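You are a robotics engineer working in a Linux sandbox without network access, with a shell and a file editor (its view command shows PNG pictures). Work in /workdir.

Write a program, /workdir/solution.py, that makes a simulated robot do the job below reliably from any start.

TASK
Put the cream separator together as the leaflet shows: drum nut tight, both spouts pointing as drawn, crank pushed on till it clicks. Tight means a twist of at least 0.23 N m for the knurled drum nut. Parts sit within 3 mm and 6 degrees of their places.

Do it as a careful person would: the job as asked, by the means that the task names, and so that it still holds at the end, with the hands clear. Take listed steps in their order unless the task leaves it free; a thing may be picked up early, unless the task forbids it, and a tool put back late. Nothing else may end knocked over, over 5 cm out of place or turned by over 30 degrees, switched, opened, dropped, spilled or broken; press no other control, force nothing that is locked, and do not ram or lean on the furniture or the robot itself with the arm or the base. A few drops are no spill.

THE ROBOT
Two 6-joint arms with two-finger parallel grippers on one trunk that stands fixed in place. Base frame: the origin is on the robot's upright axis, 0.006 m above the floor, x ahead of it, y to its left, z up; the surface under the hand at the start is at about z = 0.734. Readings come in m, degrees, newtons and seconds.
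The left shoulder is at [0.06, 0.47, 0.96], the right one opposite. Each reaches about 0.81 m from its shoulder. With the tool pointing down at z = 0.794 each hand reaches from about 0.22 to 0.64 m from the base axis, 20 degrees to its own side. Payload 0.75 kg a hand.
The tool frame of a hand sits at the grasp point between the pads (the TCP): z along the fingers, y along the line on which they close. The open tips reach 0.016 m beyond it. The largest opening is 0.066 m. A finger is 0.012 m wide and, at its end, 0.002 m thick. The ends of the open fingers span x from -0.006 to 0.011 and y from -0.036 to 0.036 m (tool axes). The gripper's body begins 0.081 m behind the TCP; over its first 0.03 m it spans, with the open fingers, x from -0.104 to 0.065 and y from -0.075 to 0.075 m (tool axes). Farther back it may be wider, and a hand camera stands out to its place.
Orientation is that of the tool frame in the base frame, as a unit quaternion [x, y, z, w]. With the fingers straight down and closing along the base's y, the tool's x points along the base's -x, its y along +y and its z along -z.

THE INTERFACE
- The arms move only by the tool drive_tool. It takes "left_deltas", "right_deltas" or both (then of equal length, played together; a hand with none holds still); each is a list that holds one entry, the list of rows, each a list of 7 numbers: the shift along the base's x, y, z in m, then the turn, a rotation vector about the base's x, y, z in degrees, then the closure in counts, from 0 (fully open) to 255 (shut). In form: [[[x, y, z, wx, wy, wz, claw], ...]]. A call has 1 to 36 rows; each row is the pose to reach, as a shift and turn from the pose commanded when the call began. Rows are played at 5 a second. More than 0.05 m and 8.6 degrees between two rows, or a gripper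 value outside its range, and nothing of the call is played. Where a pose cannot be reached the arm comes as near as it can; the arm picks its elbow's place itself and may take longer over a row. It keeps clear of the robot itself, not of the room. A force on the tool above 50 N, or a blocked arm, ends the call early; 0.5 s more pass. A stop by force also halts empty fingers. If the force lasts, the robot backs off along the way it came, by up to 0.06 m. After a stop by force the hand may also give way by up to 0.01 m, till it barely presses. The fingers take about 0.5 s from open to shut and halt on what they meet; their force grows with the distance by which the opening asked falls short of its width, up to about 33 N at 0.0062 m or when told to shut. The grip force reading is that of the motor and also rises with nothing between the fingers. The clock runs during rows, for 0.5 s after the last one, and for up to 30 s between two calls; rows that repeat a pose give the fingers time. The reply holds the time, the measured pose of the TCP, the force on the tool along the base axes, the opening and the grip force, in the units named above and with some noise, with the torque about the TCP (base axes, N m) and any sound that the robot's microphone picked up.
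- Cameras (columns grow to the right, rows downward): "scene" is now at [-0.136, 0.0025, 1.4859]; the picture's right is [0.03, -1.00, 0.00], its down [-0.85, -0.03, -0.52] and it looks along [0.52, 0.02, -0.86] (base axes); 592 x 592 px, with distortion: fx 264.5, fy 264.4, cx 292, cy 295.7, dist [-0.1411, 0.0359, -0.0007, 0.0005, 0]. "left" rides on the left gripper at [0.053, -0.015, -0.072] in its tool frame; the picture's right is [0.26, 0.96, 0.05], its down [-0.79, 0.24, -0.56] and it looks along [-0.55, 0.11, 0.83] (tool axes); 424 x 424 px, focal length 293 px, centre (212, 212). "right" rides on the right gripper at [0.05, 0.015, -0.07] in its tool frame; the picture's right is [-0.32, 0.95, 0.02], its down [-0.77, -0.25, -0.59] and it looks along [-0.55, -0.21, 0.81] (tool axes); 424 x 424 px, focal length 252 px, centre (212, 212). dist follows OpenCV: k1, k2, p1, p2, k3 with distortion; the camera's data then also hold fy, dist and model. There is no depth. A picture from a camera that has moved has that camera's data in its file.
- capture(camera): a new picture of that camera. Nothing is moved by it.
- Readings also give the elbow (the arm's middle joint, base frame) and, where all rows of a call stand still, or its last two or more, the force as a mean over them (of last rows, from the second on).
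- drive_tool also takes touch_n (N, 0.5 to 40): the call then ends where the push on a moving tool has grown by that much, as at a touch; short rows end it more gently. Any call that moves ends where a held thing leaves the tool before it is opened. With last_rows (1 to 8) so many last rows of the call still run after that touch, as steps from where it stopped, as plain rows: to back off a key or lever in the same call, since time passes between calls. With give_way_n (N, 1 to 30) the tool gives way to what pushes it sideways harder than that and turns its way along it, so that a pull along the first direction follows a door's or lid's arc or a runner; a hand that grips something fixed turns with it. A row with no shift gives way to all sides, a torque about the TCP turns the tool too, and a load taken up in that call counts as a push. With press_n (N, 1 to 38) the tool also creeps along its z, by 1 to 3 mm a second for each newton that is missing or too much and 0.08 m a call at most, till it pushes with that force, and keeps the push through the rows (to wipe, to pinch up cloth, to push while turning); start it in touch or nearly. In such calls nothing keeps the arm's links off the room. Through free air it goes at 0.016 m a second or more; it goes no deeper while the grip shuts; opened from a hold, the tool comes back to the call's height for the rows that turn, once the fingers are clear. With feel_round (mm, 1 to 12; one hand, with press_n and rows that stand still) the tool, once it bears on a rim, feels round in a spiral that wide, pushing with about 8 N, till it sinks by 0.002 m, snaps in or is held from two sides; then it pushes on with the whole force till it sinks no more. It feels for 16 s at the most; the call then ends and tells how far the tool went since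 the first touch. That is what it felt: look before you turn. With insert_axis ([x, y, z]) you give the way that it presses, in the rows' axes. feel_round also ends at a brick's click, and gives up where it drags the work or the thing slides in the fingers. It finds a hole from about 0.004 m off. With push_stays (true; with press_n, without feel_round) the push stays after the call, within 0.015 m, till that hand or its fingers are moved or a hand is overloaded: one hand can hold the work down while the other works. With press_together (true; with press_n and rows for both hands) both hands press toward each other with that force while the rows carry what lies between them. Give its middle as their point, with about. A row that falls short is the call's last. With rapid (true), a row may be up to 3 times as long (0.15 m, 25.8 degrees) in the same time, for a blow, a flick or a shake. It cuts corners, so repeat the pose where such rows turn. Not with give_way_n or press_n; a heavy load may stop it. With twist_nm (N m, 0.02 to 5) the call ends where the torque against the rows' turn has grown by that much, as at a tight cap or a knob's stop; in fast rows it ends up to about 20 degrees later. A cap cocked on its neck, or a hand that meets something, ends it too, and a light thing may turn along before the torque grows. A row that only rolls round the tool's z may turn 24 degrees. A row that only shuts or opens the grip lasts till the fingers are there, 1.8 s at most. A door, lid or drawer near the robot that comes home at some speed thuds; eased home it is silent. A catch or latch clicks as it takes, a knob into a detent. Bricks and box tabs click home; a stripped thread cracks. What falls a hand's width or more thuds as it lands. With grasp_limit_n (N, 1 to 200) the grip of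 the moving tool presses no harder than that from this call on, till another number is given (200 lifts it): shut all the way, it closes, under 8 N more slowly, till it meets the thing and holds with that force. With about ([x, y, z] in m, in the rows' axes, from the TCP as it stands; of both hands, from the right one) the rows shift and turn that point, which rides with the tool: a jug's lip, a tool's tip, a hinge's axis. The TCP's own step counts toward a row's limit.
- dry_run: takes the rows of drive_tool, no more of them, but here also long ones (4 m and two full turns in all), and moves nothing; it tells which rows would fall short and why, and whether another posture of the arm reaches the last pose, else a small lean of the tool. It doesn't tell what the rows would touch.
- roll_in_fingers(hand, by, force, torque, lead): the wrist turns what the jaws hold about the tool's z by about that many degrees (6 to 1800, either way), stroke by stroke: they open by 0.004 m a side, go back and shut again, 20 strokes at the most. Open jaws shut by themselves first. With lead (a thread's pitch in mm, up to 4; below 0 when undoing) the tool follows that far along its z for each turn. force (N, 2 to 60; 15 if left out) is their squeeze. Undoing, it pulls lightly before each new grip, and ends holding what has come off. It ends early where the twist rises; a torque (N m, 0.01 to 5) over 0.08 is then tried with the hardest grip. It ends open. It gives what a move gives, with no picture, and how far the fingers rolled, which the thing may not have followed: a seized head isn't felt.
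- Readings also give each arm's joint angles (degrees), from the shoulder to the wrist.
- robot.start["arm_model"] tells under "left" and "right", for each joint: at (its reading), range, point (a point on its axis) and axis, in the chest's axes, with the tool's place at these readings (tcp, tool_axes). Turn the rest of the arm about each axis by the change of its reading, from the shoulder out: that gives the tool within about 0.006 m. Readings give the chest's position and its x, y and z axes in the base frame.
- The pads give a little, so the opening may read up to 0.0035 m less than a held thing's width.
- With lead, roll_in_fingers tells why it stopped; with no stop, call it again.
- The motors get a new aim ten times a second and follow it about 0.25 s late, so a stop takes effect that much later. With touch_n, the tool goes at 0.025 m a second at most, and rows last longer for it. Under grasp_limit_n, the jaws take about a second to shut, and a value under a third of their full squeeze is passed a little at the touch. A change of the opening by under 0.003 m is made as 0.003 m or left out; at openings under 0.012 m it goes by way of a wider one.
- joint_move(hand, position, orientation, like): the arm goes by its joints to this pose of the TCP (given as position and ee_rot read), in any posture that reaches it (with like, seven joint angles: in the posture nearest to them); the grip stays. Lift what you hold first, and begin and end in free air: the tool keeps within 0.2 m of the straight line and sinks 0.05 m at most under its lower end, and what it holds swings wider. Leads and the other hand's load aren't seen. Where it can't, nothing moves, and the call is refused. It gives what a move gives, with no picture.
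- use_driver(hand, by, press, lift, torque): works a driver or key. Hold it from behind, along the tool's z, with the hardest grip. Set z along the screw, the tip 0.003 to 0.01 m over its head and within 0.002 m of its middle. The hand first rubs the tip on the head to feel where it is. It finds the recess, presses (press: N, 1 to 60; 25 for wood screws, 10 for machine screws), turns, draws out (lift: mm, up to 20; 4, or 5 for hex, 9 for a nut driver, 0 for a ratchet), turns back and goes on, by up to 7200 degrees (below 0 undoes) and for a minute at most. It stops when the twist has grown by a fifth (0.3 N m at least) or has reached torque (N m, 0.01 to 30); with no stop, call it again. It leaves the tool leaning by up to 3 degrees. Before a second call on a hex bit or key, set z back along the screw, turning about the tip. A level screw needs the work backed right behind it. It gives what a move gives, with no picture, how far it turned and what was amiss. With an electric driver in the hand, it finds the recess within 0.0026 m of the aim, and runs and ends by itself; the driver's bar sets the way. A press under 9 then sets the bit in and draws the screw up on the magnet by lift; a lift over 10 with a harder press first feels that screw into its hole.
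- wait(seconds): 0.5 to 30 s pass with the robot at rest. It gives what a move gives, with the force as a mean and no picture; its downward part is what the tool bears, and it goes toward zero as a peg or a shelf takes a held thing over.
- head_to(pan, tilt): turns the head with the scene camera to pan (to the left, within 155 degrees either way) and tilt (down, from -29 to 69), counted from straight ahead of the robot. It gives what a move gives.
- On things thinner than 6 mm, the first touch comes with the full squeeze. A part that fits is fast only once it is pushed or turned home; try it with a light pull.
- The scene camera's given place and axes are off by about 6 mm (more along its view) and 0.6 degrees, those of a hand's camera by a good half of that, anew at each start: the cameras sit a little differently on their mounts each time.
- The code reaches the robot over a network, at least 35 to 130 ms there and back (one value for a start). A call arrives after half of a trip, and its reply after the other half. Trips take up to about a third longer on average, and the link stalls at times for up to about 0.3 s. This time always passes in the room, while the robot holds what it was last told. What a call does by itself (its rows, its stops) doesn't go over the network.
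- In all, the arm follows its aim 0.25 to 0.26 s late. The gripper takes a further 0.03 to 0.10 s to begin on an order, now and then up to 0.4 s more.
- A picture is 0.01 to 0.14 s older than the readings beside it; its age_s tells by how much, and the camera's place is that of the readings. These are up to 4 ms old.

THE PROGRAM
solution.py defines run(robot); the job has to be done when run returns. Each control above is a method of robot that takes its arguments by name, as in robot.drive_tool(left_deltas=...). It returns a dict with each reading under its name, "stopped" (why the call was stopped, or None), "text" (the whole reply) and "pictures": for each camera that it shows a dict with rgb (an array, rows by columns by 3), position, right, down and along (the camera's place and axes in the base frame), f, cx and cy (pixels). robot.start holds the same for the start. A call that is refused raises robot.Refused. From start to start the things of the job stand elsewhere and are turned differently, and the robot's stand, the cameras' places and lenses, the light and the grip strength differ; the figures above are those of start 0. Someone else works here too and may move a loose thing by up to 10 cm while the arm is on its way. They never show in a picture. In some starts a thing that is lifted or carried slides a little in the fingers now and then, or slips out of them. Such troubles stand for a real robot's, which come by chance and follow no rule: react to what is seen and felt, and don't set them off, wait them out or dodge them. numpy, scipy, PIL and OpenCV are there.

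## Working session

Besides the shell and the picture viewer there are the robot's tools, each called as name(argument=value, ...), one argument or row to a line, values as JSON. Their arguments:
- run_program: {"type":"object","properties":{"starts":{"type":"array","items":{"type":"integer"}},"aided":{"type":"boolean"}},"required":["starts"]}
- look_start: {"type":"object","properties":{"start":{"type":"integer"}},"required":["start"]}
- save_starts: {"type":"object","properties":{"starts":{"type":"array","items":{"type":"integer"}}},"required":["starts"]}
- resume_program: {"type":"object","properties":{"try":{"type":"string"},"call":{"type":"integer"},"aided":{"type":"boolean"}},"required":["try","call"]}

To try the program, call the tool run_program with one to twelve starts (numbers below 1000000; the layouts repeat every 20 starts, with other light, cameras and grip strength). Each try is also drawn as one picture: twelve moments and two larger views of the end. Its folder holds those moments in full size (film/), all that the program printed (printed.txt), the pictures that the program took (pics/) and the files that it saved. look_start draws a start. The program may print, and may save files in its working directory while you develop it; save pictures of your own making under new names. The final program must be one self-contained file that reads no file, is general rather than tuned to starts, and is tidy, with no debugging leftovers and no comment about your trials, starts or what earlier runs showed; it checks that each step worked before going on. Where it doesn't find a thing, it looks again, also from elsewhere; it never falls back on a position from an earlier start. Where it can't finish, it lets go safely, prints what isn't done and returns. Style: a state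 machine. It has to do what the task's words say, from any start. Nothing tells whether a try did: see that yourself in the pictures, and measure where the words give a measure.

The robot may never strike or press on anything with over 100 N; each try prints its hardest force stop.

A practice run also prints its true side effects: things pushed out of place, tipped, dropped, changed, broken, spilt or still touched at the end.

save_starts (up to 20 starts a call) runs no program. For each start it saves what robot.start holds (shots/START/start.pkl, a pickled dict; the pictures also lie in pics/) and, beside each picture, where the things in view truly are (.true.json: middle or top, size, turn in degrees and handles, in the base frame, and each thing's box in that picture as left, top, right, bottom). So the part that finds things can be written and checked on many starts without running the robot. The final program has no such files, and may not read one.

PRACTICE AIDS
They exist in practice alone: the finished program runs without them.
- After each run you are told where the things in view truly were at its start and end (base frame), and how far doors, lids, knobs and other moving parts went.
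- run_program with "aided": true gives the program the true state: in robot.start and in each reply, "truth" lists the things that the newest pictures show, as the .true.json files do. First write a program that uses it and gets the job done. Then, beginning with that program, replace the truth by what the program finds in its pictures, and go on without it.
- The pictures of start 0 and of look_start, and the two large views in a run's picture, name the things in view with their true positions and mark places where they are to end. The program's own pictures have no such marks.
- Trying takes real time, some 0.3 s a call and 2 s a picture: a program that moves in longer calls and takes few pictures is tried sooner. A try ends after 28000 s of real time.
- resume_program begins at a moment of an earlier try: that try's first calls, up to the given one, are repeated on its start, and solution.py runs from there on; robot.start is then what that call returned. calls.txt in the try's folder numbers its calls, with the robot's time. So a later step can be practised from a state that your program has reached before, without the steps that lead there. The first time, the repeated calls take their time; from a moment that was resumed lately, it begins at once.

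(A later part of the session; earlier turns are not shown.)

```bash
cd /workdir && cat src/c_shapes.py src/e_world.py
```

```text
# ---------------------------------------------------------------- shapes

class Lathe:
    """A solid of revolution. The profile is (radius, height) in mm, counter-clockwise round the material;
    the corners listed in smooth show no edge of their own."""

    def __init__(self, profile, smooth=(), origin=(0, 0, 0), axis=Z):
        self.frame = Pose(np.array(origin) * MM, between(Z, axis))
        self.corner = np.array(profile) * MM
        self.side = np.roll(self.corner, -1, axis=0) - self.corner
        self.normal = unit(self.side[:, ::-1] * [1, -1])
        self.smooth = np.isin(np.arange(len(profile)), smooth)
        middle = (self.corner[:, 1].min() + self.corner[:, 1].max()) / 2
        self.centre = self.frame(Z * middle)
        self.radius = np.linalg.norm(self.corner - [0, middle], axis=1).max()

    def outline(self, eye, step):
        """Points on the edges and contours that face the eye, and their tangents."""
        e = self.frame.local(eye)
        (r, z), n = self.corner.T, self.normal
        away, bearing = np.hypot(e[0], e[1]) + 1e-9, np.arctan2(e[1], e[0])
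        level = n[:, 0] * r + n[:, 1] * (z - e[2])
        i, share = spread(np.where(r > MM, np.clip(2 * np.pi * r / step, 12, 160), 0))
        phase = 2 * np.pi * share
        before, after = (n[k, 0] * away * np.cos(phase) > level[k] for k in (i - 1, i))
        seen = np.where(self.smooth[i], before != after, before | after)
        i, phase = i[seen], phase[seen]
        grazing = level / (n[:, 0] * away + 1e-12)
        j, share = spread(np.where((abs(grazing) < 1) & (r + np.roll(r, -1) > 0),
                                   np.linalg.norm(self.side, axis=1) / step + 0.5, 0))
        flank = self.corner[j] + share[:, None] * self.side[j]
        rz = np.vstack([self.corner[i], flank, flank])
        phase = bearing + np.concatenate([phase, np.arccos(grazing[j]), -np.arccos(grazing[j])])
        cos, sin = np.cos(phase), np.sin(phase)
        slope = np.vstack([np.zeros((len(i), 2)), unit(self.side[j]), unit(self.side[j])])
        round_ = np.arange(len(phase)) < len(i)
        tangent = np.c_[slope[:, 0] * cos - round_ * sin, slope[:, 0] * sin + round_ * cos, slope[:, 1]]
        return self.frame(np.c_[rz[:, 0] * cos, rz[:, 0] * sin, rz[:, 1]]), tangent @ self.frame.R.T

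    @lru_cache(None)
    def surface(self, step):
        side, share = spread(np.linalg.norm(self.side, axis=1) / step + 0.8)
        r, z = (self.corner[side] + share[:, None] * self.side[side]).T
        ring, share = spread(2 * np.pi * r / step + 0.5)
        return self.frame(np.c_[r[ring] * np.cos(2 * np.pi * share), r[ring] * np.sin(2 * np.pi * share), z[ring]])

    def hides(self, points, eye):
        p, e = self.frame.local(points), self.frame.local(eye)
        u, far = unit(e - p), np.linalg.norm(e - p, axis=1)[:, None]
        rise = np.where(abs(self.side[:, 1]) < 1e-5, 1e-5, self.side[:, 1])
        above = p[:, 2:] - self.corner[:, 1]
        r0, r1 = self.corner[:, 0] + self.side[:, 0] / rise * above, self.side[:, 0] / rise * u[:, 2:]
        a = (u[:, :2] ** 2).sum(1)[:, None] - r1 ** 2 + 1e-15
        b = (u[:, :2] * p[:, :2]).sum(1)[:, None] - r0 * r1
        square = b * b - a * ((p[:, :2] ** 2).sum(1)[:, None] - r0 ** 2)
        t = (np.sqrt(np.maximum(square, 0)) * np.array([1, -1])[:, None, None] - b) / a
        share = (above + t * u[:, 2:]) / rise
        return ((square > 0) & (t > 1.2 * MM) & (t < far) & (share >= 0) & (share <= 1)).any((0, 2))

    def distance(self, points):
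        p = self.frame.local(points)
        d = np.c_[np.hypot(p[:, 0], p[:, 1]), p[:, 2]][:, None] - self.corner
        share = np.clip((d * self.side).sum(2) / (self.side ** 2).sum(1), 0, 1)
        gap = np.linalg.norm(d - share[..., None] * self.side, axis=2).min(1)
        level = d[..., 1] / (self.side[:, 1] + 1e-12)
        inside = ((level >= 0) & (level < 1) & (level * self.side[:, 0] > d[..., 0])).sum(1) % 2
        return np.where(inside, -gap, gap)


class Box:
    """A block between two corners, in mm."""

    def __init__(self, low, high):
        self.ends = np.array([low, high]) * MM
        self.centre = self.ends.mean(0)
        self.radius = np.linalg.norm(self.ends[1] - self.centre)

    def outline(self, eye, step):
        faces = np.array([eye < self.ends[0], eye > self.ends[1]])
        points, tangents = [np.zeros((0, 3))], [np.zeros((0, 3))]
        for k, u, v in np.ndindex(3, 2, 2):
            i, j = (k + 1) % 3, (k + 2) % 3
            if faces[u, i] or faces[v, j]:
                length = self.ends[1, k] - self.ends[0, k]
                share = spread([length / step + 0.5])[1]
                line = np.zeros((len(share), 3))
                line[:, k], line[:, i], line[:, j] = self.ends[0, k] + share * length, self.ends[u, i], self.ends[v, j]
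                points.append(line)
                tangents.append(np.tile(np.eye(3)[k], (len(share), 1)))
        return np.vstack(points), np.vstack(tangents)

    def surface(self, step):
        return np.array(list(product(*(np.linspace(a, b, int((b - a) / step) + 2) for a, b in self.ends.T))))

    def hides(self, points, eye):
        t = (self.ends[:, None] - points) / (unit(eye - points) + 1e-12)
        enter, leave = t.min(0).max(1), t.max(0).min(1)
        return (leave > enter + 1e-5) & (leave > 1.2 * MM) & (enter < np.linalg.norm(eye - points, axis=1))

    def distance(self, points):
        d = abs(points - self.centre) - (self.ends[1] - self.centre)
        return np.linalg.norm(np.maximum(d, 0), axis=1) + np.minimum(d.max(1), 0)


def spread(counts):
    """For so many samples on each of several pieces: the piece of each sample and its place (0..1) on it."""
    counts = np.asarray(counts).astype(int)
    piece = np.repeat(np.arange(len(counts)), counts)
    return piece, (np.arange(len(piece)) - (np.cumsum(counts) - counts)[piece] + 0.5) / counts[piece]


def rod(radius, length, origin, axis, smooth=(1,)):
    return Lathe([(0, 0), (radius, 0), (radius, length), (0, length)], smooth, origin, axis)


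def spout(height, floor, hole, outlet):
    wall = [(53, 0), (56, 0), (56, 7), (62, 7), (62, height), (57.3, height), (57.3, floor), (hole, floor + 2.6),
            (hole, floor), (53, floor - 2)]
    return [Lathe(wall, (0, 2, 8, 9)), rod(8.5, 64, (61.5, 0, outlet), (1, 0, -0.1), (1, 2)),
            rod(8.4, 25, (124.7, 0, outlet - 5.5), (1, 0, -1))]


# The maker's sizes. A given machine is a few percent larger or smaller throughout: that scale is measured.
SHAPES = {
    "body": [Lathe([(0, 11), (57.9, 11), (50.6, 31.3), (43.2, 63.8), (61, 109), (61, 125.2), (56.9, 125.2),
                    (56.9, 117.6), (40.3, 117.6), (40.3, 133.4), (31, 133.4), (31, 137.2), (29.9, 138.4),
                    (7, 138.4), (7, 225.3), (6, 226.3), (0, 226.3)], (2, 3, 4, 11, 14)),
             Box((-64, -74, 0), (64, 74, 10)),
             Lathe([(0, 50), (21.2, 50), (21.2, 63.7), (11.9, 70), (5.2, 70), (5.2, 88), (0, 88)], (1, 2, 3),
                   (0, 0, 94.3), -Y)]
            + [rod(5.1, 4, (x, y, 11), Z) for x in (-52.2, 52.2) for y in (-62.1, 62.1)],
    "ring": [Lathe([(31.7, 0), (39, 0), (39, 4), (31.7, 4)])],
    "carrier": [Lathe([(7.3, 0), (29, 0), (16, 18.5), (10.6, 18.5), (10.6, 63), (9.5, 67), (7.3, 67)], (4,))],
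    "disc": [Lathe([(15, 16), (28, 0), (29, 0), (29, 2.9), (16.1, 18.7), (11.1, 18.7), (11.1, 16)], (0, 1, 3, 6))],
    "top disc": [Lathe([(15, 16), (28, 0), (29, 0), (29, 3), (16, 18.8), (14.8, 18.8), (14.8, 29.8), (11.2, 29.8),
                        (11.2, 16)], (0, 1, 3, 8))],
    "cover": [Lathe([(32, 0), (38, 0), (38, 40), (18.6, 68.4), (18.6, 78), (7.2, 78), (7.2, 72), (16, 66), (32, 40)],
                    (0, 2, 3, 6, 7, 8))],
    "nut": [Lathe([(7.2, 0), (15.3, 0), (15.3, 12.9), (7.2, 12.9)])],
    "milk spout": spout(70, 49.1, 40.8, 54.9),
    "cream spout": spout(56, 24.9, 30, 31.3),
    "chamber": [Lathe([(4.9, 0), (56, 0), (56, 7), (62, 7), (62, 42), (58.2, 42), (58.2, 9.1), (53.9, 9.1), (53.9, 3.5),
                       (29.6, 3.5), (29.6, 10.5), (26.9, 10.5), (26.9, 3), (4.9, 3)], (0, 2))],
    "float": [Lathe([(0, 0), (24, 0), (24, 20.5), (20, 25), (0, 25)])],
    "tank": [Lathe([(7.2, 0), (56, 0), (56, 7), (61.7, 7), (93.9, 44.2), (100, 93), (98.1, 93), (91, 45), (58.1, 9.1),
                    (12, 9.1), (12, 34.7), (7.3, 34.7)], (0, 2, 3, 4, 7))],
    "plug": [Lathe([(0, 0), (5.5, 0), (5.5, 88.2), (12.1, 88.2), (12.1, 105.4), (0, 105.4)])],
    "crank": [Lathe([(0, 20), (6, 20), (6, 0), (11.8, 0), (11.8, 22.9), (0, 22.9)], (1,), axis=-Y),
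              Box((10, -21.6, -6.3), (84.7, -14.6, 6.3)),
              Lathe([(0, 22), (8.8, 22), (11.8, 30.4), (11.8, 75.1), (7.9, 82.1), (0, 82.1)], (2, 3), (78.5, 0, 0), -Y)],
    "peg": [rod(8.9, 34.5, (0, 0, 11.2), Z)],
    "board": [Box((-81.7, -170, 0), (81.7, 170, 11.2))],
    "cross": [Box((-44, -11, 0), (44, 11, 11)), Box((-11, -44, 0), (11, 44, 10.9))],
    "stand": [Lathe([(0, 0), (26.1, 0), (26.1, 5.9), (16, 5.9), (16, 36), (6.6, 36), (6.6, 6), (0, 6)])],
    "leaflet": [Box((0, -199, 3), (2, 199, 292))],
    "robot": [Box((-400, -700, 0), (175, 700, 833)), rod(60, 800, (-120, 0, 833), Z)]
             + [rod(75, 150, (60, y, 833), Z) for y in (-470, 470)],
}
REACH = {kind: max(np.linalg.norm(solid.centre) + solid.radius for solid in solids) for kind, solids in SHAPES.items()}
RESTS_AT = {"ring": 11, "disc": 24.3, "plug": 6, "crank": 11.8}  # mm over the table, as laid out
SPOUTS = ("milk spout", "cream spout")
FOOTPRINT = {kind: solids[0].corner[:, 0].max() / MM for kind, solids in SHAPES.items()
             if kind not in ("crank", "plug", "peg", "board", "cross", "leaflet", "robot")}
# The parts that are not grey: logarithms of red over green and of blue over green.
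HUES = {"ring": (0.7, -0.27), "carrier": (-0.4, 0.25), "top disc": (0.05, -0.65), "nut": (0.05, -0.55),
        "cream spout": (0.2, -0.9), "float": (0.75, -0.25), "stand": (0.2, -0.4)}


class Part:
    """A thing in the room. Its place is "table", "hand" or "machine"."""

    def __init__(self, kind, pose, scale):
        self.kind, self.pose, self.scale = kind, pose, scale
        self.solids = SHAPES[kind]
        self.place = "table"

    def at(self, pose):
        return Part(self.kind, pose, self.scale)

    def point(self, mm):
        return self.pose(np.asarray(mm) * MM * self.scale)

    @property
    def middle(self):
        return self.pose(self.solids[0].centre * self.scale)

    def local(self, points):
        return self.pose.local(points) / self.scale

    def outline(self, eye, step):
        points, tangents = zip(*(solid.outline(self.local(eye), step) for solid in self.solids))
        return self.pose(np.vstack(points) * self.scale), np.vstack(tangents) @ self.pose.R.T

    def surface(self, step=0.012):
        return self.pose(np.vstack([solid.surface(step) for solid in self.solids]) * self.scale)

    def hides(self, points, eye):
        p, e = self.local(points), self.local(eye)
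        rays = unit(p - e)
        hidden = np.zeros(len(p), bool)
        for solid in self.solids:
            d = solid.centre - e
            near = ~hidden & (d @ d - (rays @ d) ** 2 < solid.radius ** 2)
            if near.any():
                hidden[near] = solid.hides(p[near], e)
        return hidden

    def distance(self, points, beyond=0.08):
        """From each point to the surface; far ones are only told as being beyond."""
        p = self.local(points)
        gap = np.full(len(p), beyond)
        for solid in self.solids:
            near = np.linalg.norm(p - solid.centre, axis=1) < solid.radius + beyond
            if near.any():
                gap[near] = np.minimum(gap[near], solid.distance(p[near]) * self.scale)
        return gap


# ---------------------------------------------------------------- what is known of the room

def doubt(shift_mm, turn_degrees):
    """Standard deviations of a pose; each argument is one number, or one for each axis."""
    return np.r_[np.broadcast_to(shift_mm, 3) * MM, np.radians(np.broadcast_to(turn_degrees, 3))] + 1e-7


ON_TABLE = doubt((20, 20, 0), (0, 0, 20))
ROUGH_CAMERA, STEADY_CAMERA = doubt(1.0, 0.3), doubt(0.3, 0.08)
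SURE = 0.3  # the agreement with the pictures above which a part counts as found


class World:
    """The parts, their common scale, the table's height and the arms' errors, all fitted to the pictures."""

    def __init__(self, arms):
        self.arms = arms
        self.parts = []
        self.scale, self.table = 1.0, 0.74
        self.bench = None  # a polygon that is known to lie on the table
        self.span = (-np.inf, np.inf)  # to either side of the body: the room that is known to be free of walls

    def one(self, kind):
        return next((part for part in self.parts if part.kind == kind), None)

    def laid(self, kind, xy, yaw=0.0):
        height = self.table + RESTS_AT.get(kind, 0) * MM * self.scale
        return Part(kind, Pose([xy[0], xy[1], height], turn(Z, yaw)), self.scale)

    def fit(self, views, loose, reaches, fixed=(), calibrate=False, hiding=None):
        """Moves the loose parts ({part: doubt}) and the cameras till the outlines lie on the edges.
        Returns, for each part, how many of its samples are visible and how many of those found an edge."""
        parts, hiding = [*loose, *fixed], self.parts if hiding is None else hiding
        moved = np.zeros(6 * len(loose))
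        shared = 36 if calibrate else 0
        size = shared + 6 * len(loose)
        sigma = np.concatenate([Arm.DOUBT, Arm.DOUBT, [0.05, 0.02]] * calibrate + [*loose.values(), []])
        for reach in reaches:
            wanted = np.concatenate([-self.arms[0].errors, -self.arms[1].errors, [0, 0]] * calibrate + [-moved])
            terms = [self.terms(view, parts, hiding, len(loose), shared, reach) for view in views]
            left = [term[2] for term in terms]
            for _ in range(4):
                normal, right, own = np.diag(sigma ** -2.0), wanted / sigma ** 2, []
                for view, (lens, rest, offset, weight, _), residual in zip(views, terms, left):
                    w = weight / (1 + (residual / (0.3 * reach)) ** 2) ** 2
                    cross = (lens.T * w) @ rest
                    solved = np.linalg.solve((lens.T * w) @ lens + np.diag(view.doubt ** -2.0),
                                             np.c_[lens.T @ (w * offset) + (view.anchor - view.nudge) / view.doubt ** 2, cross])
                    normal = normal + (rest.T * w) @ rest - cross.T @ solved[:, 1:]
                    right = right + rest.T @ (w * offset) - cross.T @ solved[:, 0]
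                    own.append(solved)
                step = np.linalg.solve(normal, right) if size else right
                nudges = [solved[:, 0] - solved[:, 1:] @ step for solved in own]
                left = [term[2] - term[0] @ nudge - term[1] @ step for term, nudge in zip(terms, nudges)]
            if calibrate:
                self.recalibrate(step[:shared])
< truncated lines 277-287 >
...      np.add.at(tally, owner, np.c_[np.ones(len(found)), found])
        return dict(zip(parts, tally))

    def terms(self, view, parts, hiding, count, shared, reach):
        """One view's edge offsets, and their derivatives by its camera's pose and by all other unknowns."""
        points, pixels, normals, owner = view.outline(parts, hiding)
        offset, weight = view.edges(pixels, normals, reach) if len(points) else (np.zeros(0), np.zeros(0))
        pull = view.pull(points, normals)
        lens = -np.c_[pull, np.cross(points - view.pose.p, pull)]
        rest = np.zeros((len(points), shared + 6 * count))
        origin = np.array([part.pose.p for part in parts])[owner]
        rows = np.flatnonzero(owner < count)
        rest[rows[:, None], shared + 6 * owner[rows, None] + np.arange(6)] = np.c_[pull, np.cross(points - origin, pull)][rows]
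        if shared:
            k = 17 * self.arms.index(view.arm)
            rest[:, k:k + 17] = lens @ view.arm.eye_jacobian(view.q)
            rest[:, 34] = (pull * (points - origin * [1, 1, 0] - Z * self.table)).sum(1)
            rest[:, 35] = pull[:, 2]
        return lens, rest, offset, weight, owner

    def recalibrate(self, step):
        for k, arm in enumerate(self.arms):
            arm.errors = arm.errors + step[17 * k:17 * k + 17]
        self.scale *= 1 + step[34]
        for part in self.parts:
            part.scale = self.scale
            part.pose = part.pose.shifted(Z * (step[35] + step[34] * (part.pose.p[2] - self.table)))
        self.table += step[35]

    def find_body(self, views, guess):
        """Calibrates both arms on the bolted body, which the scene camera has placed roughly."""
        body = self.laid("body", guess)
        self.parts, body.place = [body], "machine"
        body.solids = SHAPES["body"][:1]
        views = [view for view in views if view.shows(view.project(body.point([(0, 0, 40), (0, 0, 130)]))).all()]
        for width in (44, 14):
            shifts = [self.slide(view, body, width) for view in views]
            self.absorb(views, body, shifts)
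        self.fit(views, {body: ON_TABLE}, (6, 5, 4), calibrate=True)
        body.solids = SHAPES["body"]
        turned = [body.at(Pose(body.pose.p, turn(Z, yaw))) for yaw in np.arange(-45, 45, 1.5)]
        body.pose = turned[np.argmax(self.agreement(views, turned, 1.5))].pose
        self.fit(views, {body: ON_TABLE}, (6, 5, 4, 3, 3, 2, 2), calibrate=True)
        return views

    def slide(self, view, body, width):
        """Where the body's foot and top lie in the picture: its outline is tried at all shifts up to width."""
        _, pixels, normals, _ = view.outline([body], spacing=7)
        field = view.grain(width / 20 + 0.5)
        marks = view.project(body.point([(0, 0, 30), (0, 0, 170)]))
        pivot = marks.mean(0)
        steps = np.linspace(-width, width, 37)
        shifts = np.stack(np.meshgrid(steps, steps), -1).reshape(-1, 1, 2).astype(np.float32)
        best = (-1, marks)
        for zoom in 1 + width / 600 * np.linspace(-1, 1, 5):
            for cant in width / 12 * np.linspace(-1, 1, 3):
                R = turn(Z, cant)[:2, :2]
                moved = ((pixels - pivot) @ R.T * zoom + pivot).astype(np.float32)
                score = sample(field, moved + shifts).reshape(len(shifts), -1) @ doubled(normals @ R.T).ravel().astype(np.float32)
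                if score.max() > best[0]:
                    best = (score.max(), (marks - pivot) @ R.T * zoom + pivot + shifts[score.argmax()])
        return best[1]

    def absorb(self, views, body, marks):
        """Explains where the body's foot and top were seen by the arms' errors and the body's place."""
        sigma = np.r_[Arm.DOUBT, Arm.DOUBT, 0.04, 0.01, 0.02, 0.02]
        for tolerance in (30, 15, 8, 4, 3, 3):
            points = np.repeat(body.point([(0, 0, 30), (0, 0, 170)]), 2, axis=0)
            normal = np.diag(sigma ** -2.0)
            right = -np.r_[self.arms[0].errors, self.arms[1].errors, self.scale - 1, 0, 0, 0] / sigma ** 2
            for view, seen in zip(views, marks):
                pull = view.pull(points, np.tile(np.eye(2), (2, 1)))
                rows, k = np.zeros((4, 38)), 17 * self.arms.index(view.arm)
                rows[:, k:k + 17] = -np.c_[pull, np.cross(points - view.pose.p, pull)] @ view.arm.eye_jacobian(view.q)
                rows[:, 34:] = np.c_[pull[:, 2] * (points[:, 2] - self.table), pull[:, 2], pull[:, :2]]
                miss = (seen - view.project(points[::2])).ravel()
                weight = 0.25 / (1 + (miss @ miss) / (2 * tolerance ** 2)) ** 2
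                normal, right = normal + weight * rows.T @ rows, right + weight * rows.T @ miss
            step = np.linalg.solve(normal, right)
            self.recalibrate(step)
            body.pose = body.pose.shifted([step[36], step[37], 0])
            for view in views:
                view.locate()

    def agreement(self, views, candidates, blur, others=()):
        """For each candidate, how well the pictures' edges run along its outline (0 by chance, 1 at best)."""
        total = np.zeros((len(candidates), 2))
        for view in views:
            field = view.grain(blur)
            for k, part in enumerate(candidates):
                _, pixels, normals, _ = view.outline([part], others, 5)
                if len(pixels):
                    total[k] += (sample(field, pixels[None])[0] * doubled(normals)).sum(), len(pixels)
        return total[:, 0] / (total[:, 1] + 10)

    def find(self, kind, views, centre, span, count=1):
        """Looks for parts of this kind on the table within span of centre, and enters those that it is sure of."""
        x, y = np.meshgrid(*(c + np.arange(-s, s, 4 * MM) for c, s in zip(centre, span)), indexing="ij")
        places = np.c_[x.ravel(), y.ravel(), np.zeros(x.size)]
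        model = self.laid(kind, (0, 0))
        if kind == "crank":
            score, turns = self.crank_votes(views, model, places, x.shape)
        else:
            tall = [part for part in self.parts if part.solids[0].radius > 0.05 or part.place == "hand"]
            votes = sum(view.votes(model, places, tall) for view in views)
            score, turns = votes[:, 0] / (votes[:, 1] + 0.3), np.broadcast_to(np.eye(3), (x.size, 3, 3))
        for part in self.parts:
            if part.place == "table" and part.kind in FOOTPRINT:
                score[np.linalg.norm(places[:, :2] - part.pose.p[:2], axis=1) < self.spacing(kind, part.kind)] = 0
        grid = score.reshape(x.shape).astype(np.float32)
        peaks = np.flatnonzero((grid == cv2.dilate(grid, np.ones((7, 7)))) & (grid > 0.5 * grid.max()))
        peaks = peaks[np.argsort(-score[peaks])][:count + 5]
        tried = [model.at(Pose(model.pose.p + places[k], turns[k])) for k in peaks]
        tried = sorted(((self.settle(part, views), k, part) for k, part in enumerate(tried)), reverse=True)
        note(kind="find", what=kind, tried=[(round(m, 2), np.round(p.pose.p[:2], 3)) for m, _, p in tried])
        found = []
        for merit, _, part in tried:
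            apart = all(np.linalg.norm(part.pose.p - other.pose.p) > self.spacing(kind, kind) for other in found)
            if merit > SURE and apart and len(found) < count:
                found.append(part)
        self.parts += found
        return found

    def spacing(self, a, b):
        return (FOOTPRINT.get(a, 10) + FOOTPRINT.get(b, 10) - 12) * MM * self.scale

    def crank_votes(self, views, model, places, shape):
        """Matches the crank's dark footprint, on either face and at any turn, against the table seen from above."""
        points = places + model.pose.p
        layers = []
        for view in views:
            pixels, sight = view.project(points), view.pose.p - points
            seen = view.shows(pixels) & (unit(sight)[:, 2] > 0.5)
            if seen.any():
                light = np.log(sample(view.tones, pixels.reshape(*shape, 2))[..., 1:].sum(2).ravel())
                layers.append([(light - np.median(light[seen])) * seen, seen] * unit(sight)[:, 2] ** 4)
        total, weight = np.sum(layers, axis=0) if layers else np.zeros((2, len(places)))
        dark = np.clip(-total / (weight + 1e-3), 0, 0.5).reshape(shape).astype(np.float32)
        cells = np.c_[np.mgrid[-34:35, -34:35].reshape(2, -1).T, np.zeros(69 * 69)] * 4 * MM
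        turns = np.array([turn(Z, yaw) @ turn(X, flip) for yaw in range(0, 360, 6) for flip in (0, 180)])
        scores = []
        for R in turns:
            gap = model.at(Pose(R=R)).distance(cells).reshape(69, 69)
            inside, border = gap < MM, (gap > 4 * MM) & (gap < 11 * MM)
            scores.append(cv2.filter2D(dark, -1, inside / inside.sum() - border / border.sum()).ravel())
        return np.max(scores, axis=0), turns[np.argmax(scores, axis=0)]

    def best_views(self, part, views, count=5):
        sizes = [len(view.outline([part], self.parts, 8)[0]) for view in views]
        return [views[k] for k in np.argsort(sizes)[::-1][:count] if sizes[k]]

    def settle(self, part, views):
        """Fits a part that stands on the table to the pictures that show it best; returns its agreement."""
        views = [copy(view) for view in self.best_views(part, views)]
        if not views:
            return 0.0
        if part.kind in SPOUTS:
            part.solids = SHAPES[part.kind][:1]
        self.fit(views, {part: ON_TABLE}, (6, 4, 3))
        if part.kind in SPOUTS:
            pipes = [part.at(Pose(part.pose.p, turn(Z, yaw))) for yaw in range(0, 360, 3)]
            for pipe in pipes:
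                pipe.solids = pipe.solids[1:]
            part.pose, part.solids = pipes[np.argmax(self.agreement(views, pipes, 2.0, [part]))].pose, SHAPES[part.kind]
            self.fit(views, {part: ON_TABLE}, (6, 4, 3))
        return self.agreement(views, [part], 0.7, self.parts)[0] * self.likeness(part, views)

    def likeness(self, part, views):
        """1 where the pictures show the part's colour on its surface, less the more they differ from it."""
        points, tones = part.surface(0.006), []
        for view in views:
            seen = points[view.shows(view.project(points))]
            for other in {part, *self.parts}:
                seen = seen[~other.hides(seen, view.pose.p)]
            if len(seen):
                tones += list(2 * np.log(sample(view.tones, view.project(seen)[None])[0]))
        if not tones:
            return 0.0
        hue = np.median(np.array(tones) @ [[1, 0], [-1, -1], [0, 1]], axis=0)
        wanted = np.array(HUES.get(part.kind, (0, 0)))
        miss = min(np.linalg.norm(hue - wanted * strength) for strength in (0.7, 1, 1.3))
        return float(np.exp(-0.5 * (max(0, miss - 0.2) / 0.15) ** 2))

    def add_holders(self, views):
        """Enters what the parts rest on, and the plug in its stand."""
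        discs = [part for part in self.parts if part.kind == "disc"]
        if len(discs) > 4:
            places = np.array([disc.pose.p[:2] for disc in discs])
            along = np.linalg.svd(places - places.mean(0))[2][0]
            self.parts += [self.laid("board", places.mean(0), heading(along) + 90)] + [self.laid("peg", p) for p in places]
        if self.one("ring"):
            crosses = [self.laid("cross", self.one("ring").pose.p, yaw) for yaw in range(0, 90, 15)]
            near = self.best_views(crosses[0], views, 3)
            for cross in crosses:
                self.fit(near, {cross: ON_TABLE}, (6, 4, 3), [self.one("ring")])
            self.parts.append(crosses[np.argmax(self.agreement(near, crosses, 0.7, self.parts))])
        if self.one("stand"):
            plug = self.laid("plug", self.one("stand").pose.p)
            self.parts.append(plug)
            self.fit(self.best_views(plug, views), {plug: doubt(0.5, (3, 3, 0))}, (5, 3), [self.one("stand")])

    def machine(self):
        return [part for part in self.parts if part.place == "machine"]

    def track(self, part, views, sigma, guesses, fixed=(), allowed=lambda pose: True):
        """Fits one part from the most promising of the guessed poses; returns its agreement with the pictures."""
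        others = [other for other in self.parts if other is not part and np.linalg.norm(other.middle - part.middle) < 0.3]
        still = [view.frozen() for view in views]
        results = [(-1.0, guesses[0])]
        for guess in guesses:
            part.pose = guess
            self.fit(still, {part: sigma}, (4, 3, 2), hiding=others)
            if allowed(part.pose):
                results.append((self.agreement(still, [part], 0.7, others)[0], part.pose))
        merit, part.pose = max(results, key=lambda result: result[0])
        if fixed and merit > 0:
            self.fit(views, {part: sigma}, (3, 2), fixed, hiding=others)
            merit = self.agreement(views, [part], 0.7, others)[0]
        note(kind="track", part=part, views=views, merits=[merit] + [result[0] for result in results[1:]], guess=guesses[0])
        return merit

    def scatter(self, part, views, frame, sigma, count=4):
        """The part's pose, and the few others that suit the pictures best among many random moves in this frame."""
        outlines = []
        for view in views:
            points, _, normals, _ = view.outline([part], self.parts, 7)
            if len(points):
                outlines.append((view, frame.local(points).astype(np.float32), doubled(normals).ravel().astype(np.float32)))

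        def merits(moves, blur):
            total, turns = np.zeros(len(moves)), Rotation.from_rotvec(moves[:, 3:]).as_matrix()
            for view, points, normals in outlines:
                lens = view.pose.inv() @ frame
                c = (lens.R @ turns).astype(np.float32) @ points.T + lens(moves[:, :3]).astype(np.float32)[..., None]
                pixels = (c[:, :2] * view.focal / np.maximum(c[:, 2:], 0.01)).transpose(0, 2, 1) + view.centre.astype(np.float32)
                total += sample(view.grain(blur), pixels).reshape(len(moves), -1) @ normals
            return total

        random = np.random.default_rng(0)
        moves = random.normal(size=(5000, 6)) * sigma * random.uniform(0.2, 1, (5000, 1))
        moves = moves[np.argsort(-merits(moves, 3.0))[:24]]
        for blur, size in ((2.5, 1.2), (2.0, 0.8), (1.5, 0.5), (1.0, 0.3)):
            steps = random.normal(size=(len(moves), 60, 6)) * np.minimum(sigma, doubt(size, 1.5 * size))
            tried = moves[:, None] + steps * np.linspace(0, 1, 60)[:, None] ** 0.5
            scores = merits(tried.reshape(-1, 6), blur).reshape(len(moves), -1)
            moves = tried[np.arange(len(moves)), scores.argmax(1)]
        poses = [part.pose]
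        for move in moves[np.argsort(-scores.max(1))]:
            pose = frame @ Pose(move[:3], spin(move[3:])) @ frame.inv() @ part.pose
            if all(np.linalg.norm(pose.p - other.p) > MM or angle(pose.axis, other.axis) > 2 for other in poses):
                poses.append(pose)
        return poses[:count + 1]
```

```bash
cd /workdir && cat src/d_view.py; cat mk.py o.sh dev/t12.py dev/t13.py dev/ed.py; ls dev runs
```

```text
# ---------------------------------------------------------------- pictures

class View:
    """A picture of a hand camera, with the means to match outlines against it."""

    def __init__(self, arm, picture):
        self.arm, self.opening = arm, arm.opening
        self.rgb, self.focal = picture["rgb"], picture["f"]
        self.centre = np.array([picture["cx"], picture["cy"]]) - 0.5
        self.size = np.array(self.rgb.shape[1::-1])
        self.q = arm.inverse(camera_pose(picture) @ arm.mount.inv())
        self.nudge, self.anchor, self.doubt = np.zeros(6), np.zeros(6), ROUGH_CAMERA
        self.locate()
        self.tones = cv2.GaussianBlur(np.sqrt(self.rgb.astype(np.float32) / 255 + 0.02), (0, 0), 0.6)
        self.free = self.beside_fingers()
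        self.fields = {}

    def beside_fingers(self):
        """A mask of the pixels that this hand's fingers do not cover."""
        mask = np.zeros(self.rgb.shape[:2], np.uint8)
        mask[3:-3, 3:-3] = 1
        corners = np.array([[(x, y, z + 1) for x in (x0 - 1, x1 + 1) for y in (y0 - 1.2, y1 + 1.2)]
                            for z, x0, x1, y0, y1 in FINGER]) * MM + Y * self.opening / 2
        for side in (1, -1):
            c = self.arm.eye().local(corners * [1, side, 1])
            pixels = np.round(c[..., :2] / np.maximum(c[..., 2:], 3 * MM) * self.focal + self.centre).astype(np.int32)
            for pair in zip(pixels, pixels[1:]):
                cv2.fillConvexPoly(mask, cv2.convexHull(np.vstack(pair)), 0)
        return mask > 0

    def blank(self, centres, radii):
        """Takes what these spheres cover out of the mask."""
        mask = self.free.astype(np.uint8)
        for pixel, depth, radius in zip(self.project(centres), self.pose.local(centres)[:, 2], radii):
            if depth > radius:
                cv2.circle(mask, np.round(pixel).astype(int).tolist(), int((radius + 2 * MM) * self.focal / depth) + 1, 0, -1)
        self.free = mask > 0

    def locate(self):
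        pose = self.arm.tool(self.q) @ self.arm.eye()
        self.pose = pose.turned(spin(self.nudge[3:])).shifted(self.nudge[:3])

    def frozen(self):
        """A copy whose camera stays where it is during fits."""
        view = copy(self)
        view.anchor, view.doubt = self.nudge, doubt(0, 0)
        return view

    def project(self, points):
        c = self.pose.local(points)
        return c[..., :2] / np.maximum(c[..., 2:], 1e-4) * self.focal + self.centre

    def shows(self, pixels):
        """Whether these pixels lie in the picture and beside the fingers."""
        at = np.clip(np.round(pixels), 0, self.size - 1).astype(int)
        return self.free[at[..., 1], at[..., 0]]

    def outline(self, parts, others=(), spacing=4.0):
        """Visible outline samples of the parts: points, pixels, normals in the picture, and which part."""
        eye = self.pose.p
        pieces = [(np.zeros((0, 3)), np.zeros((0, 3)), np.zeros(0, int))]
        for k, part in enumerate(parts):
            c = self.pose.local(part.pose(part.solids[0].centre))
            if (abs(c[:2]) < c[2] * self.size / 2 / self.focal + 0.2).all():
                points, tangents = part.outline(eye, max(np.linalg.norm(c), 0.08) * spacing / self.focal)
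                pieces.append((points, tangents, np.full(len(points), k)))
        points, tangents, owner = (np.concatenate(column) for column in zip(*pieces))
        keep = np.flatnonzero(self.shows(self.project(points)))
        for part in {*parts, *others}:
            keep = keep[~part.hides(points[keep], eye)]
        pixels = self.project(points[keep])
        along = unit(self.project(points[keep] + 1e-4 * tangents[keep]) - pixels)
        return points[keep], pixels, along[:, ::-1] * [1, -1], owner[keep]

    def edges(self, pixels, normals, reach):
        """The way along each normal to the best edge within reach pixels, and that edge's weight."""
        steps = np.arange(-2 * reach - 2, 2 * reach + 3) / 2
        lines = pixels[:, None] + steps[:, None] * normals[:, None]
        aside = (normals[:, ::-1] * [1.5, -1.5])[:, None]
        tones = sum(sample(self.tones, lines + k * aside, cv2.INTER_CUBIC) for k in (-1, 0, 1)) / 3
        slope, steps = np.linalg.norm(tones[:, 2:] - tones[:, :-2], axis=2), steps[2:-2]
        a, b, c = slope[:, :-2], slope[:, 1:-1], slope[:, 2:]
        merit = np.where((b >= a) & (b > c) & self.shows(lines[:, 2:-2]), b / (b + 0.03), 0)
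        merit = merit * np.exp(-0.5 * (steps / (0.6 * reach)) ** 2)
        best = np.arange(len(pixels)), merit.argmax(1)
        a, b, c = a[best], b[best], c[best]
        offset = steps[best[1]] + np.clip(0.25 * (a - c) / np.minimum(a - 2 * b + c, -1e-9), -0.5, 0.5)
        return offset, np.where(merit[best] > 0, np.clip((b - 0.008) / 0.03, 0, 1), 0)

    def grain(self, blur):
        """The direction of the edges at each pixel, as a vector of twice its angle."""
        if not self.fields:
            tones = cv2.GaussianBlur(self.tones, (0, 0), 0.6)
            gx, gy = cv2.Sobel(tones, cv2.CV_32F, 1, 0) / 8, cv2.Sobel(tones, cv2.CV_32F, 0, 1) / 8
            field = np.dstack([(gx * gx - gy * gy).sum(2), 2 * (gx * gy).sum(2)])
            self.fields[0] = field * (self.free / (np.linalg.norm(field, axis=2) + 0.012 ** 2))[..., None]
        if blur not in self.fields:
            self.fields[blur] = cv2.GaussianBlur(self.fields[0], (0, 0), blur)
        return self.fields[blur]

    def votes(self, part, places, others):
        """For a round part shifted to each of the places: its outline's agreement, and the share of it in sight."""
        middle = places + part.pose(part.solids[0].centre * part.scale)
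        sight = self.pose.p - middle
        seen = np.flatnonzero((np.linalg.norm(sight, axis=1) < 0.6)
                              & (abs(self.project(middle) - self.centre) < self.size / 2).all(1))
        for other in others:
            seen = seen[~other.hides(middle[seen], self.pose.p)]
        dips = np.round(np.degrees(np.arcsin(unit(sight[seen])[:, 2])) / 10) * 10
        field = np.dstack([self.grain(2.0) * self.free[..., None], self.free]).astype(np.float32)
        result = np.zeros((len(places), 2))
        for dip in np.unique(dips):
            group = seen[dips == dip]
            eye = part.pose.p + 0.45 * turn(Y, -dip) @ X
            points, tangents = part.outline(eye, 4 * MM)
            keep = np.flatnonzero(~part.hides(points, eye))
            keep = keep[np.linspace(0, len(keep) - 1, 40).astype(int)]
            toward = unit(sight[group] * [1, 1, 0])
            basis = self.pose.R.T @ np.stack([toward, np.cross(Z, toward), np.tile(Z, (len(group), 1))], axis=2)
            basis = basis.transpose(1, 0, 2).astype(np.float32)
            c = basis @ (points[keep] - part.pose.p).T.astype(np.float32)
            c += self.pose.local(places[group] + part.pose.p).T[..., None].astype(np.float32)
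            t = basis @ tangents[keep].T.astype(np.float32)
            u, v = c[:2] / np.maximum(c[2], 0.01)
            du, dv = t[0] - u * t[2], t[1] - v * t[2]
            found = sample(field, np.dstack([u * self.focal + float(self.centre[0]), v * self.focal + float(self.centre[1])]))
            along = (found[..., 0] * (dv * dv - du * du) - found[..., 1] * 2 * du * dv) / (du * du + dv * dv + 1e-9)
            result[group] = np.c_[along.mean(1), found[..., 2].mean(1)]
        return result

    def pull(self, points, normals):
        """How far each sample moves along its normal, in pixels, per metre that its point moves."""
        c = self.pose.local(points)
        return np.c_[normals, -(normals * c[:, :2]).sum(1) / c[:, 2]] * (self.focal / c[:, 2:]) @ self.pose.R.T


def sample(image, pixels, method=cv2.INTER_LINEAR):
    """The image's values at a two-dimensional array of pixel positions."""
    return cv2.remap(image, np.ascontiguousarray(pixels, np.float32), None, method, borderMode=cv2.BORDER_REPLICATE)


def doubled(normals):
    x, y = normals[..., 0], normals[..., 1]
    return np.stack([x * x - y * y, 2 * x * y], axis=-1)


class Overview:
    """A picture of the head's camera: coarse, but it shows the whole table."""

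    def __init__(self, picture):
        self.rgb, self.pose = picture["rgb"].astype(np.float32), camera_pose(picture)
        self.focal = np.array([picture["f"], picture.get("fy", picture["f"])])
        self.centre = np.array([picture["cx"], picture["cy"]])
        self.distortion = picture.get("dist", [0] * 5)

    def colours(self, points):
        c = self.pose.local(points)
        flat = c[..., :2] / c[..., 2:]
        square = (flat ** 2).sum(-1, keepdims=True)
        return sample(self.rgb, flat * (1 + square * (self.distortion[0] + square * self.distortion[1])) * self.focal + self.centre)

    def body(self, table):
        """The place of the largest red thing."""
        x, y = np.mgrid[0.25:0.8:0.004, -0.5:0.5:0.004]
        red, green, _ = np.moveaxis(self.colours(np.dstack([x, y, np.full(x.shape, table + 0.05)])), 2, 0)
        redness = cv2.GaussianBlur(np.clip(((red - green) / (red + green + 10) - 0.15) / 0.2, 0, 1), (0, 0), 10)
        return np.array([x.flat[redness.argmax()], y.flat[redness.argmax()]])

    def leaflet(self, table):
        """The pose at which the leaflet's sheet is brightest against what is round it."""
        (_, low, bottom), (_, high, top) = SHAPES["leaflet"][0].ends
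        border = np.array([(0, y, z) for y in np.linspace(low, high, 12) for z in (bottom, top)]
                          + [(0, y, z) for z in np.linspace(bottom, top, 9) for y in (low, high)])
        rings = np.vstack([(border - Z * top / 2) * [1, 1 + k * 0.7, 1 + k] + Z * top / 2 for k in (-0.1, -0.03, 0.03, 0.1)])
        places = np.array(list(product(np.arange(0.4, 1.0, 0.008), np.arange(-0.8, 0.9, 0.008), [table])))
        turns = [turn(Z, yaw) @ turn(Y, 30) for yaw in range(-30, 31, 2)]
        scores = np.array([np.log(self.colours(places[:, None] + rings @ R.T)[..., 0] + 20) @ np.repeat([1, -1], len(rings) // 2)
                           for R in turns])
        k, place = np.unravel_index(scores.argmax(), scores.shape)
        return Pose(places[place], turns[k])


DRAWING = (0, -131, 41)  # on the leaflet, in mm: the middle of the machine as drawn from above


def read_drawing(view, leaflet):
    """The line of sight to the view from above, and in it each spout's bearing on the body; None if unclear."""
    right, up = np.meshgrid(np.arange(-90, 90, 0.6), np.arange(-90, 90, 0.6))
    points = leaflet.point(np.dstack([0 * up, -right, up]) + DRAWING)
    pixels = view.project(points)
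    tones = cv2.GaussianBlur(2 * np.log(sample(view.tones, pixels)), (0, 0), 0.7)
    slope = np.dstack(np.gradient(cv2.GaussianBlur(tones[..., 1], (0, 0), 1.5))[::-1])
    slope *= (view.shows(pixels) / (np.linalg.norm(slope, axis=2) + 0.03))[..., None]
    offsets = np.dstack(np.meshgrid(np.arange(-62, 63.0), np.arange(-62, 63.0)))
    circles = []
    for radius in range(26, 58):
        kernel = unit(offsets) * np.maximum(0, 1 - abs(np.linalg.norm(offsets, axis=2, keepdims=True) - radius)) / (2 * np.pi * radius)
        score = sum(cv2.filter2D(slope[..., k], -1, kernel[..., k]) for k in (0, 1))
        circles.append((score.max(), radius, *np.unravel_index(score.argmax(), score.shape)))
    merit, radius, row, column = max(circles)
    degrees = np.arange(360.0)
    band = [column, row] + radius * np.linspace(1.08, 1.24, 6)[:, None, None] * np.c_[np.cos(np.radians(degrees)), np.sin(np.radians(degrees))]
    if merit < 0.45 or sample(view.shows(pixels).astype(np.float32), band).min() < 1:
        return None
    shade = sample(tones, band).mean(0)
    shade = np.median(shade, axis=0) - shade
    apart = abs(wrap(degrees[:, None] - degrees))
    stubs = []
    for signal in (shade[:, 0], shade[:, 2] - shade[:, 0], shade[:, 0]):  # the crank, the yellow spout, the white one
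        signal = signal * np.all([abs(wrap(degrees - at)) > 12 for at, _ in stubs], axis=0)
        strength = (apart < 7) @ signal / 13
        weight = np.maximum(signal, 0) * (apart[strength.argmax()] < 11) + 1e-9
        stubs.append((strength.argmax() + wrap(degrees - strength.argmax()) @ weight / weight.sum(), strength.max()))
    note(kind="drawing", merit=merit, radius=radius, stubs=np.round(stubs, 2).tolist())
    (crank, dark), (cream, yellow), (milk, pale) = stubs
    if dark < 0.4 or yellow < 0.12 or pale < 0.08:
        return None
    return unit(points[row, column] - view.pose.p), wrap(np.array([milk, cream]) - crank - 90)
#!/usr/bin/env python
"""mk.py [-r RUN CALL [STATE]] [-u 'expr of job,state'] [-x extra.py] : builds a development solution.py"""
import sys,glob,pickle,zlib,base64,argparse
ap=argparse.ArgumentParser();ap.add_argument('-r',nargs='+');ap.add_argument('-u');ap.add_argument('-x');ap.add_argument('-v',action='store_true');a=ap.parse_args()
s=''.join(open(f).read() for f in sorted(glob.glob('/workdir/src/*.py')))+open('/workdir/dev/harness.py').read()
if not a.v: s+='''
import builtins as _bi
_OUT=open('out.txt','w')
def print(*a):
    t=' '.join(map(str,a));_OUT.write(t+'\\n');_OUT.flush()
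    if not t.startswith((' ','[')): _bi.print(t[-700:])
'''
if a.x: s+=open(a.x).read()
if a.u: s+='\n_UNTIL = lambda job, state: %s\n'%a.u
if a.r:
    L=pickle.load(open(glob.glob('/workdir/runs/%s/log.pkl'%a.r[0])[0],'rb'));e=[e for e in L if e['kind']=='state' and e['n']==int(a.r[1])][0]
    s+='\n_RESUME = %r\n'%((e['n'],a.r[2] if len(a.r)>2 else e['state'],base64.b64encode(zlib.compress(e['snap']))),);print(e['state'],e['done'])
open('/workdir/solution.py','w').write(s);compile(s,'solution.py','exec')
#!/bin/bash
# o.sh RUN:START n0 n1 [m] : log lines between these calls (m: with misses)
python - "$@" <<'PY'
import sys,re,glob
r=sys.argv[1].replace(':','_start');n0,n1=int(sys.argv[2]),int(sys.argv[3]);m=len(sys.argv)>4;n=0;pre=''
for l in open(glob.glob(f'/workdir/runs/{r}/out.txt')[0]):
    k=re.match(r'\s*\[(\d+)\]',l)
    if k:n=int(k.group(1))
    if not n0<=n<=n1 or('] miss' in l and not m):continue
    l=re.sub(r'np.float64|cpu \d+| T \[.*' if '] miss' in l else r'np.float64|cpu \d+','',l);l=re.sub(r'(\.\d\d)\d{4,}',r'\1',l);l=re.sub(r'\s+',' ',l).strip().replace('[ ','[').replace(' ]',']')
    k=re.match(r'\[(\d+)\] ([A-Z_]+) ',l)
    if k: pre+=(l if k.group(2)=='CHOOSE' else '%s %s'%k.groups())+' ';continue
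    if '] stop {' in l: continue
    print(pre+l[:220]);pre=''
print(pre)
PY
from rp import *
exec(open('why.py').read())
R=Run(sys.argv[1]);n=int(sys.argv[2]);J=R.job(n);P=J.planner;arm=J.arm
goal=arm.joints(J.plan.target.shifted(Z*J.goal.rise)@J.plan.hold) if arm.load else arm.joints(backed(J.part.pose@J.plan.hold))
for q in(arm.q,goal):
    print(np.degrees(q),near(P,arm,q));tool=arm.tool(q);inward=unit((arm.shoulder-tool.p)*[1,1,0])
    for up in(0,.025,.06,.13,.22,.32):
        print(up,[near(P,arm,p) if arm.strain(p)<np.inf else '-' for p in[arm.joints(tool.shifted(Z*up+inward*b)) for b in(0,.04,.14,.25)]])
t=time.time();r=P.route(arm,goal);print(r and np.degrees(r),time.time()-t)
from rp import *
import cProfile,pstats
R=Run(sys.argv[1]);J=R.job(int(sys.argv[2]));pr=cProfile.Profile();t=time.time();pr.runcall(J.choose);print(J.parking,time.time()-t)
if len(sys.argv)>3:pstats.Stats(pr).sort_stats('cumtime').print_stats(14)
def sub(f,a,b):
    f='/workdir/src/'+f if '/' not in f else f
    s=open(f).read();assert s.count(a)==1,(f,a,s.count(a));open(f,'w').write(s.replace(a,b))
def cut(f,a,b,new):
    f='/workdir/src/'+f if '/' not in f else f
    s=open(f).read();assert s.count(a)==1,(f,a,s.count(a));i=s.index(a);j=s.index(b,i+1) if b else len(s);open(f,'w').write(s[:i]+new+s[j:])
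dev:
ba.py
cams1.pkl
e1.py
e2.py
ed.py
err0.pkl
fake.py
fr.py
harness.py
init0.py
lay.py
lg.py
off.py
plot.py
rp.py
s1.py
s2.py
s3.py
s4.py
s5.py
s6.py
s7.py
state.pkl
state2.pkl
state3.pkl
t1.py
t10.py
t11.py
t12.py
t13.py
t2.py
t3.py
t4.py
t5.py
t6.py
t7.py
t8.py
t9.py
v.py
w0.pkl
w1.pkl
w2.pkl
w3.pkl
w4.pkl
w5.pkl
w6.pkl
w7.pkl
w8.pkl
w9.pkl
why.py
x_grip.py
x_nut.py
x_p.py
x_rep.py
x_survey.py

runs:
002_start1
003_start0
004_start0
005_start0
006_start0
007_start0
008_start0
009_start0
009_start1
009_start2
009_start3
009_start4
009_start5
009_start6
009_start7
009_start8
009_start9
010_start0
011_start3
012_start0
012_start3
012_start5
013_start5
014_start5
015_start5
016_start5
017_start5
018_start5
019_start5
020_start5
021_start5
```

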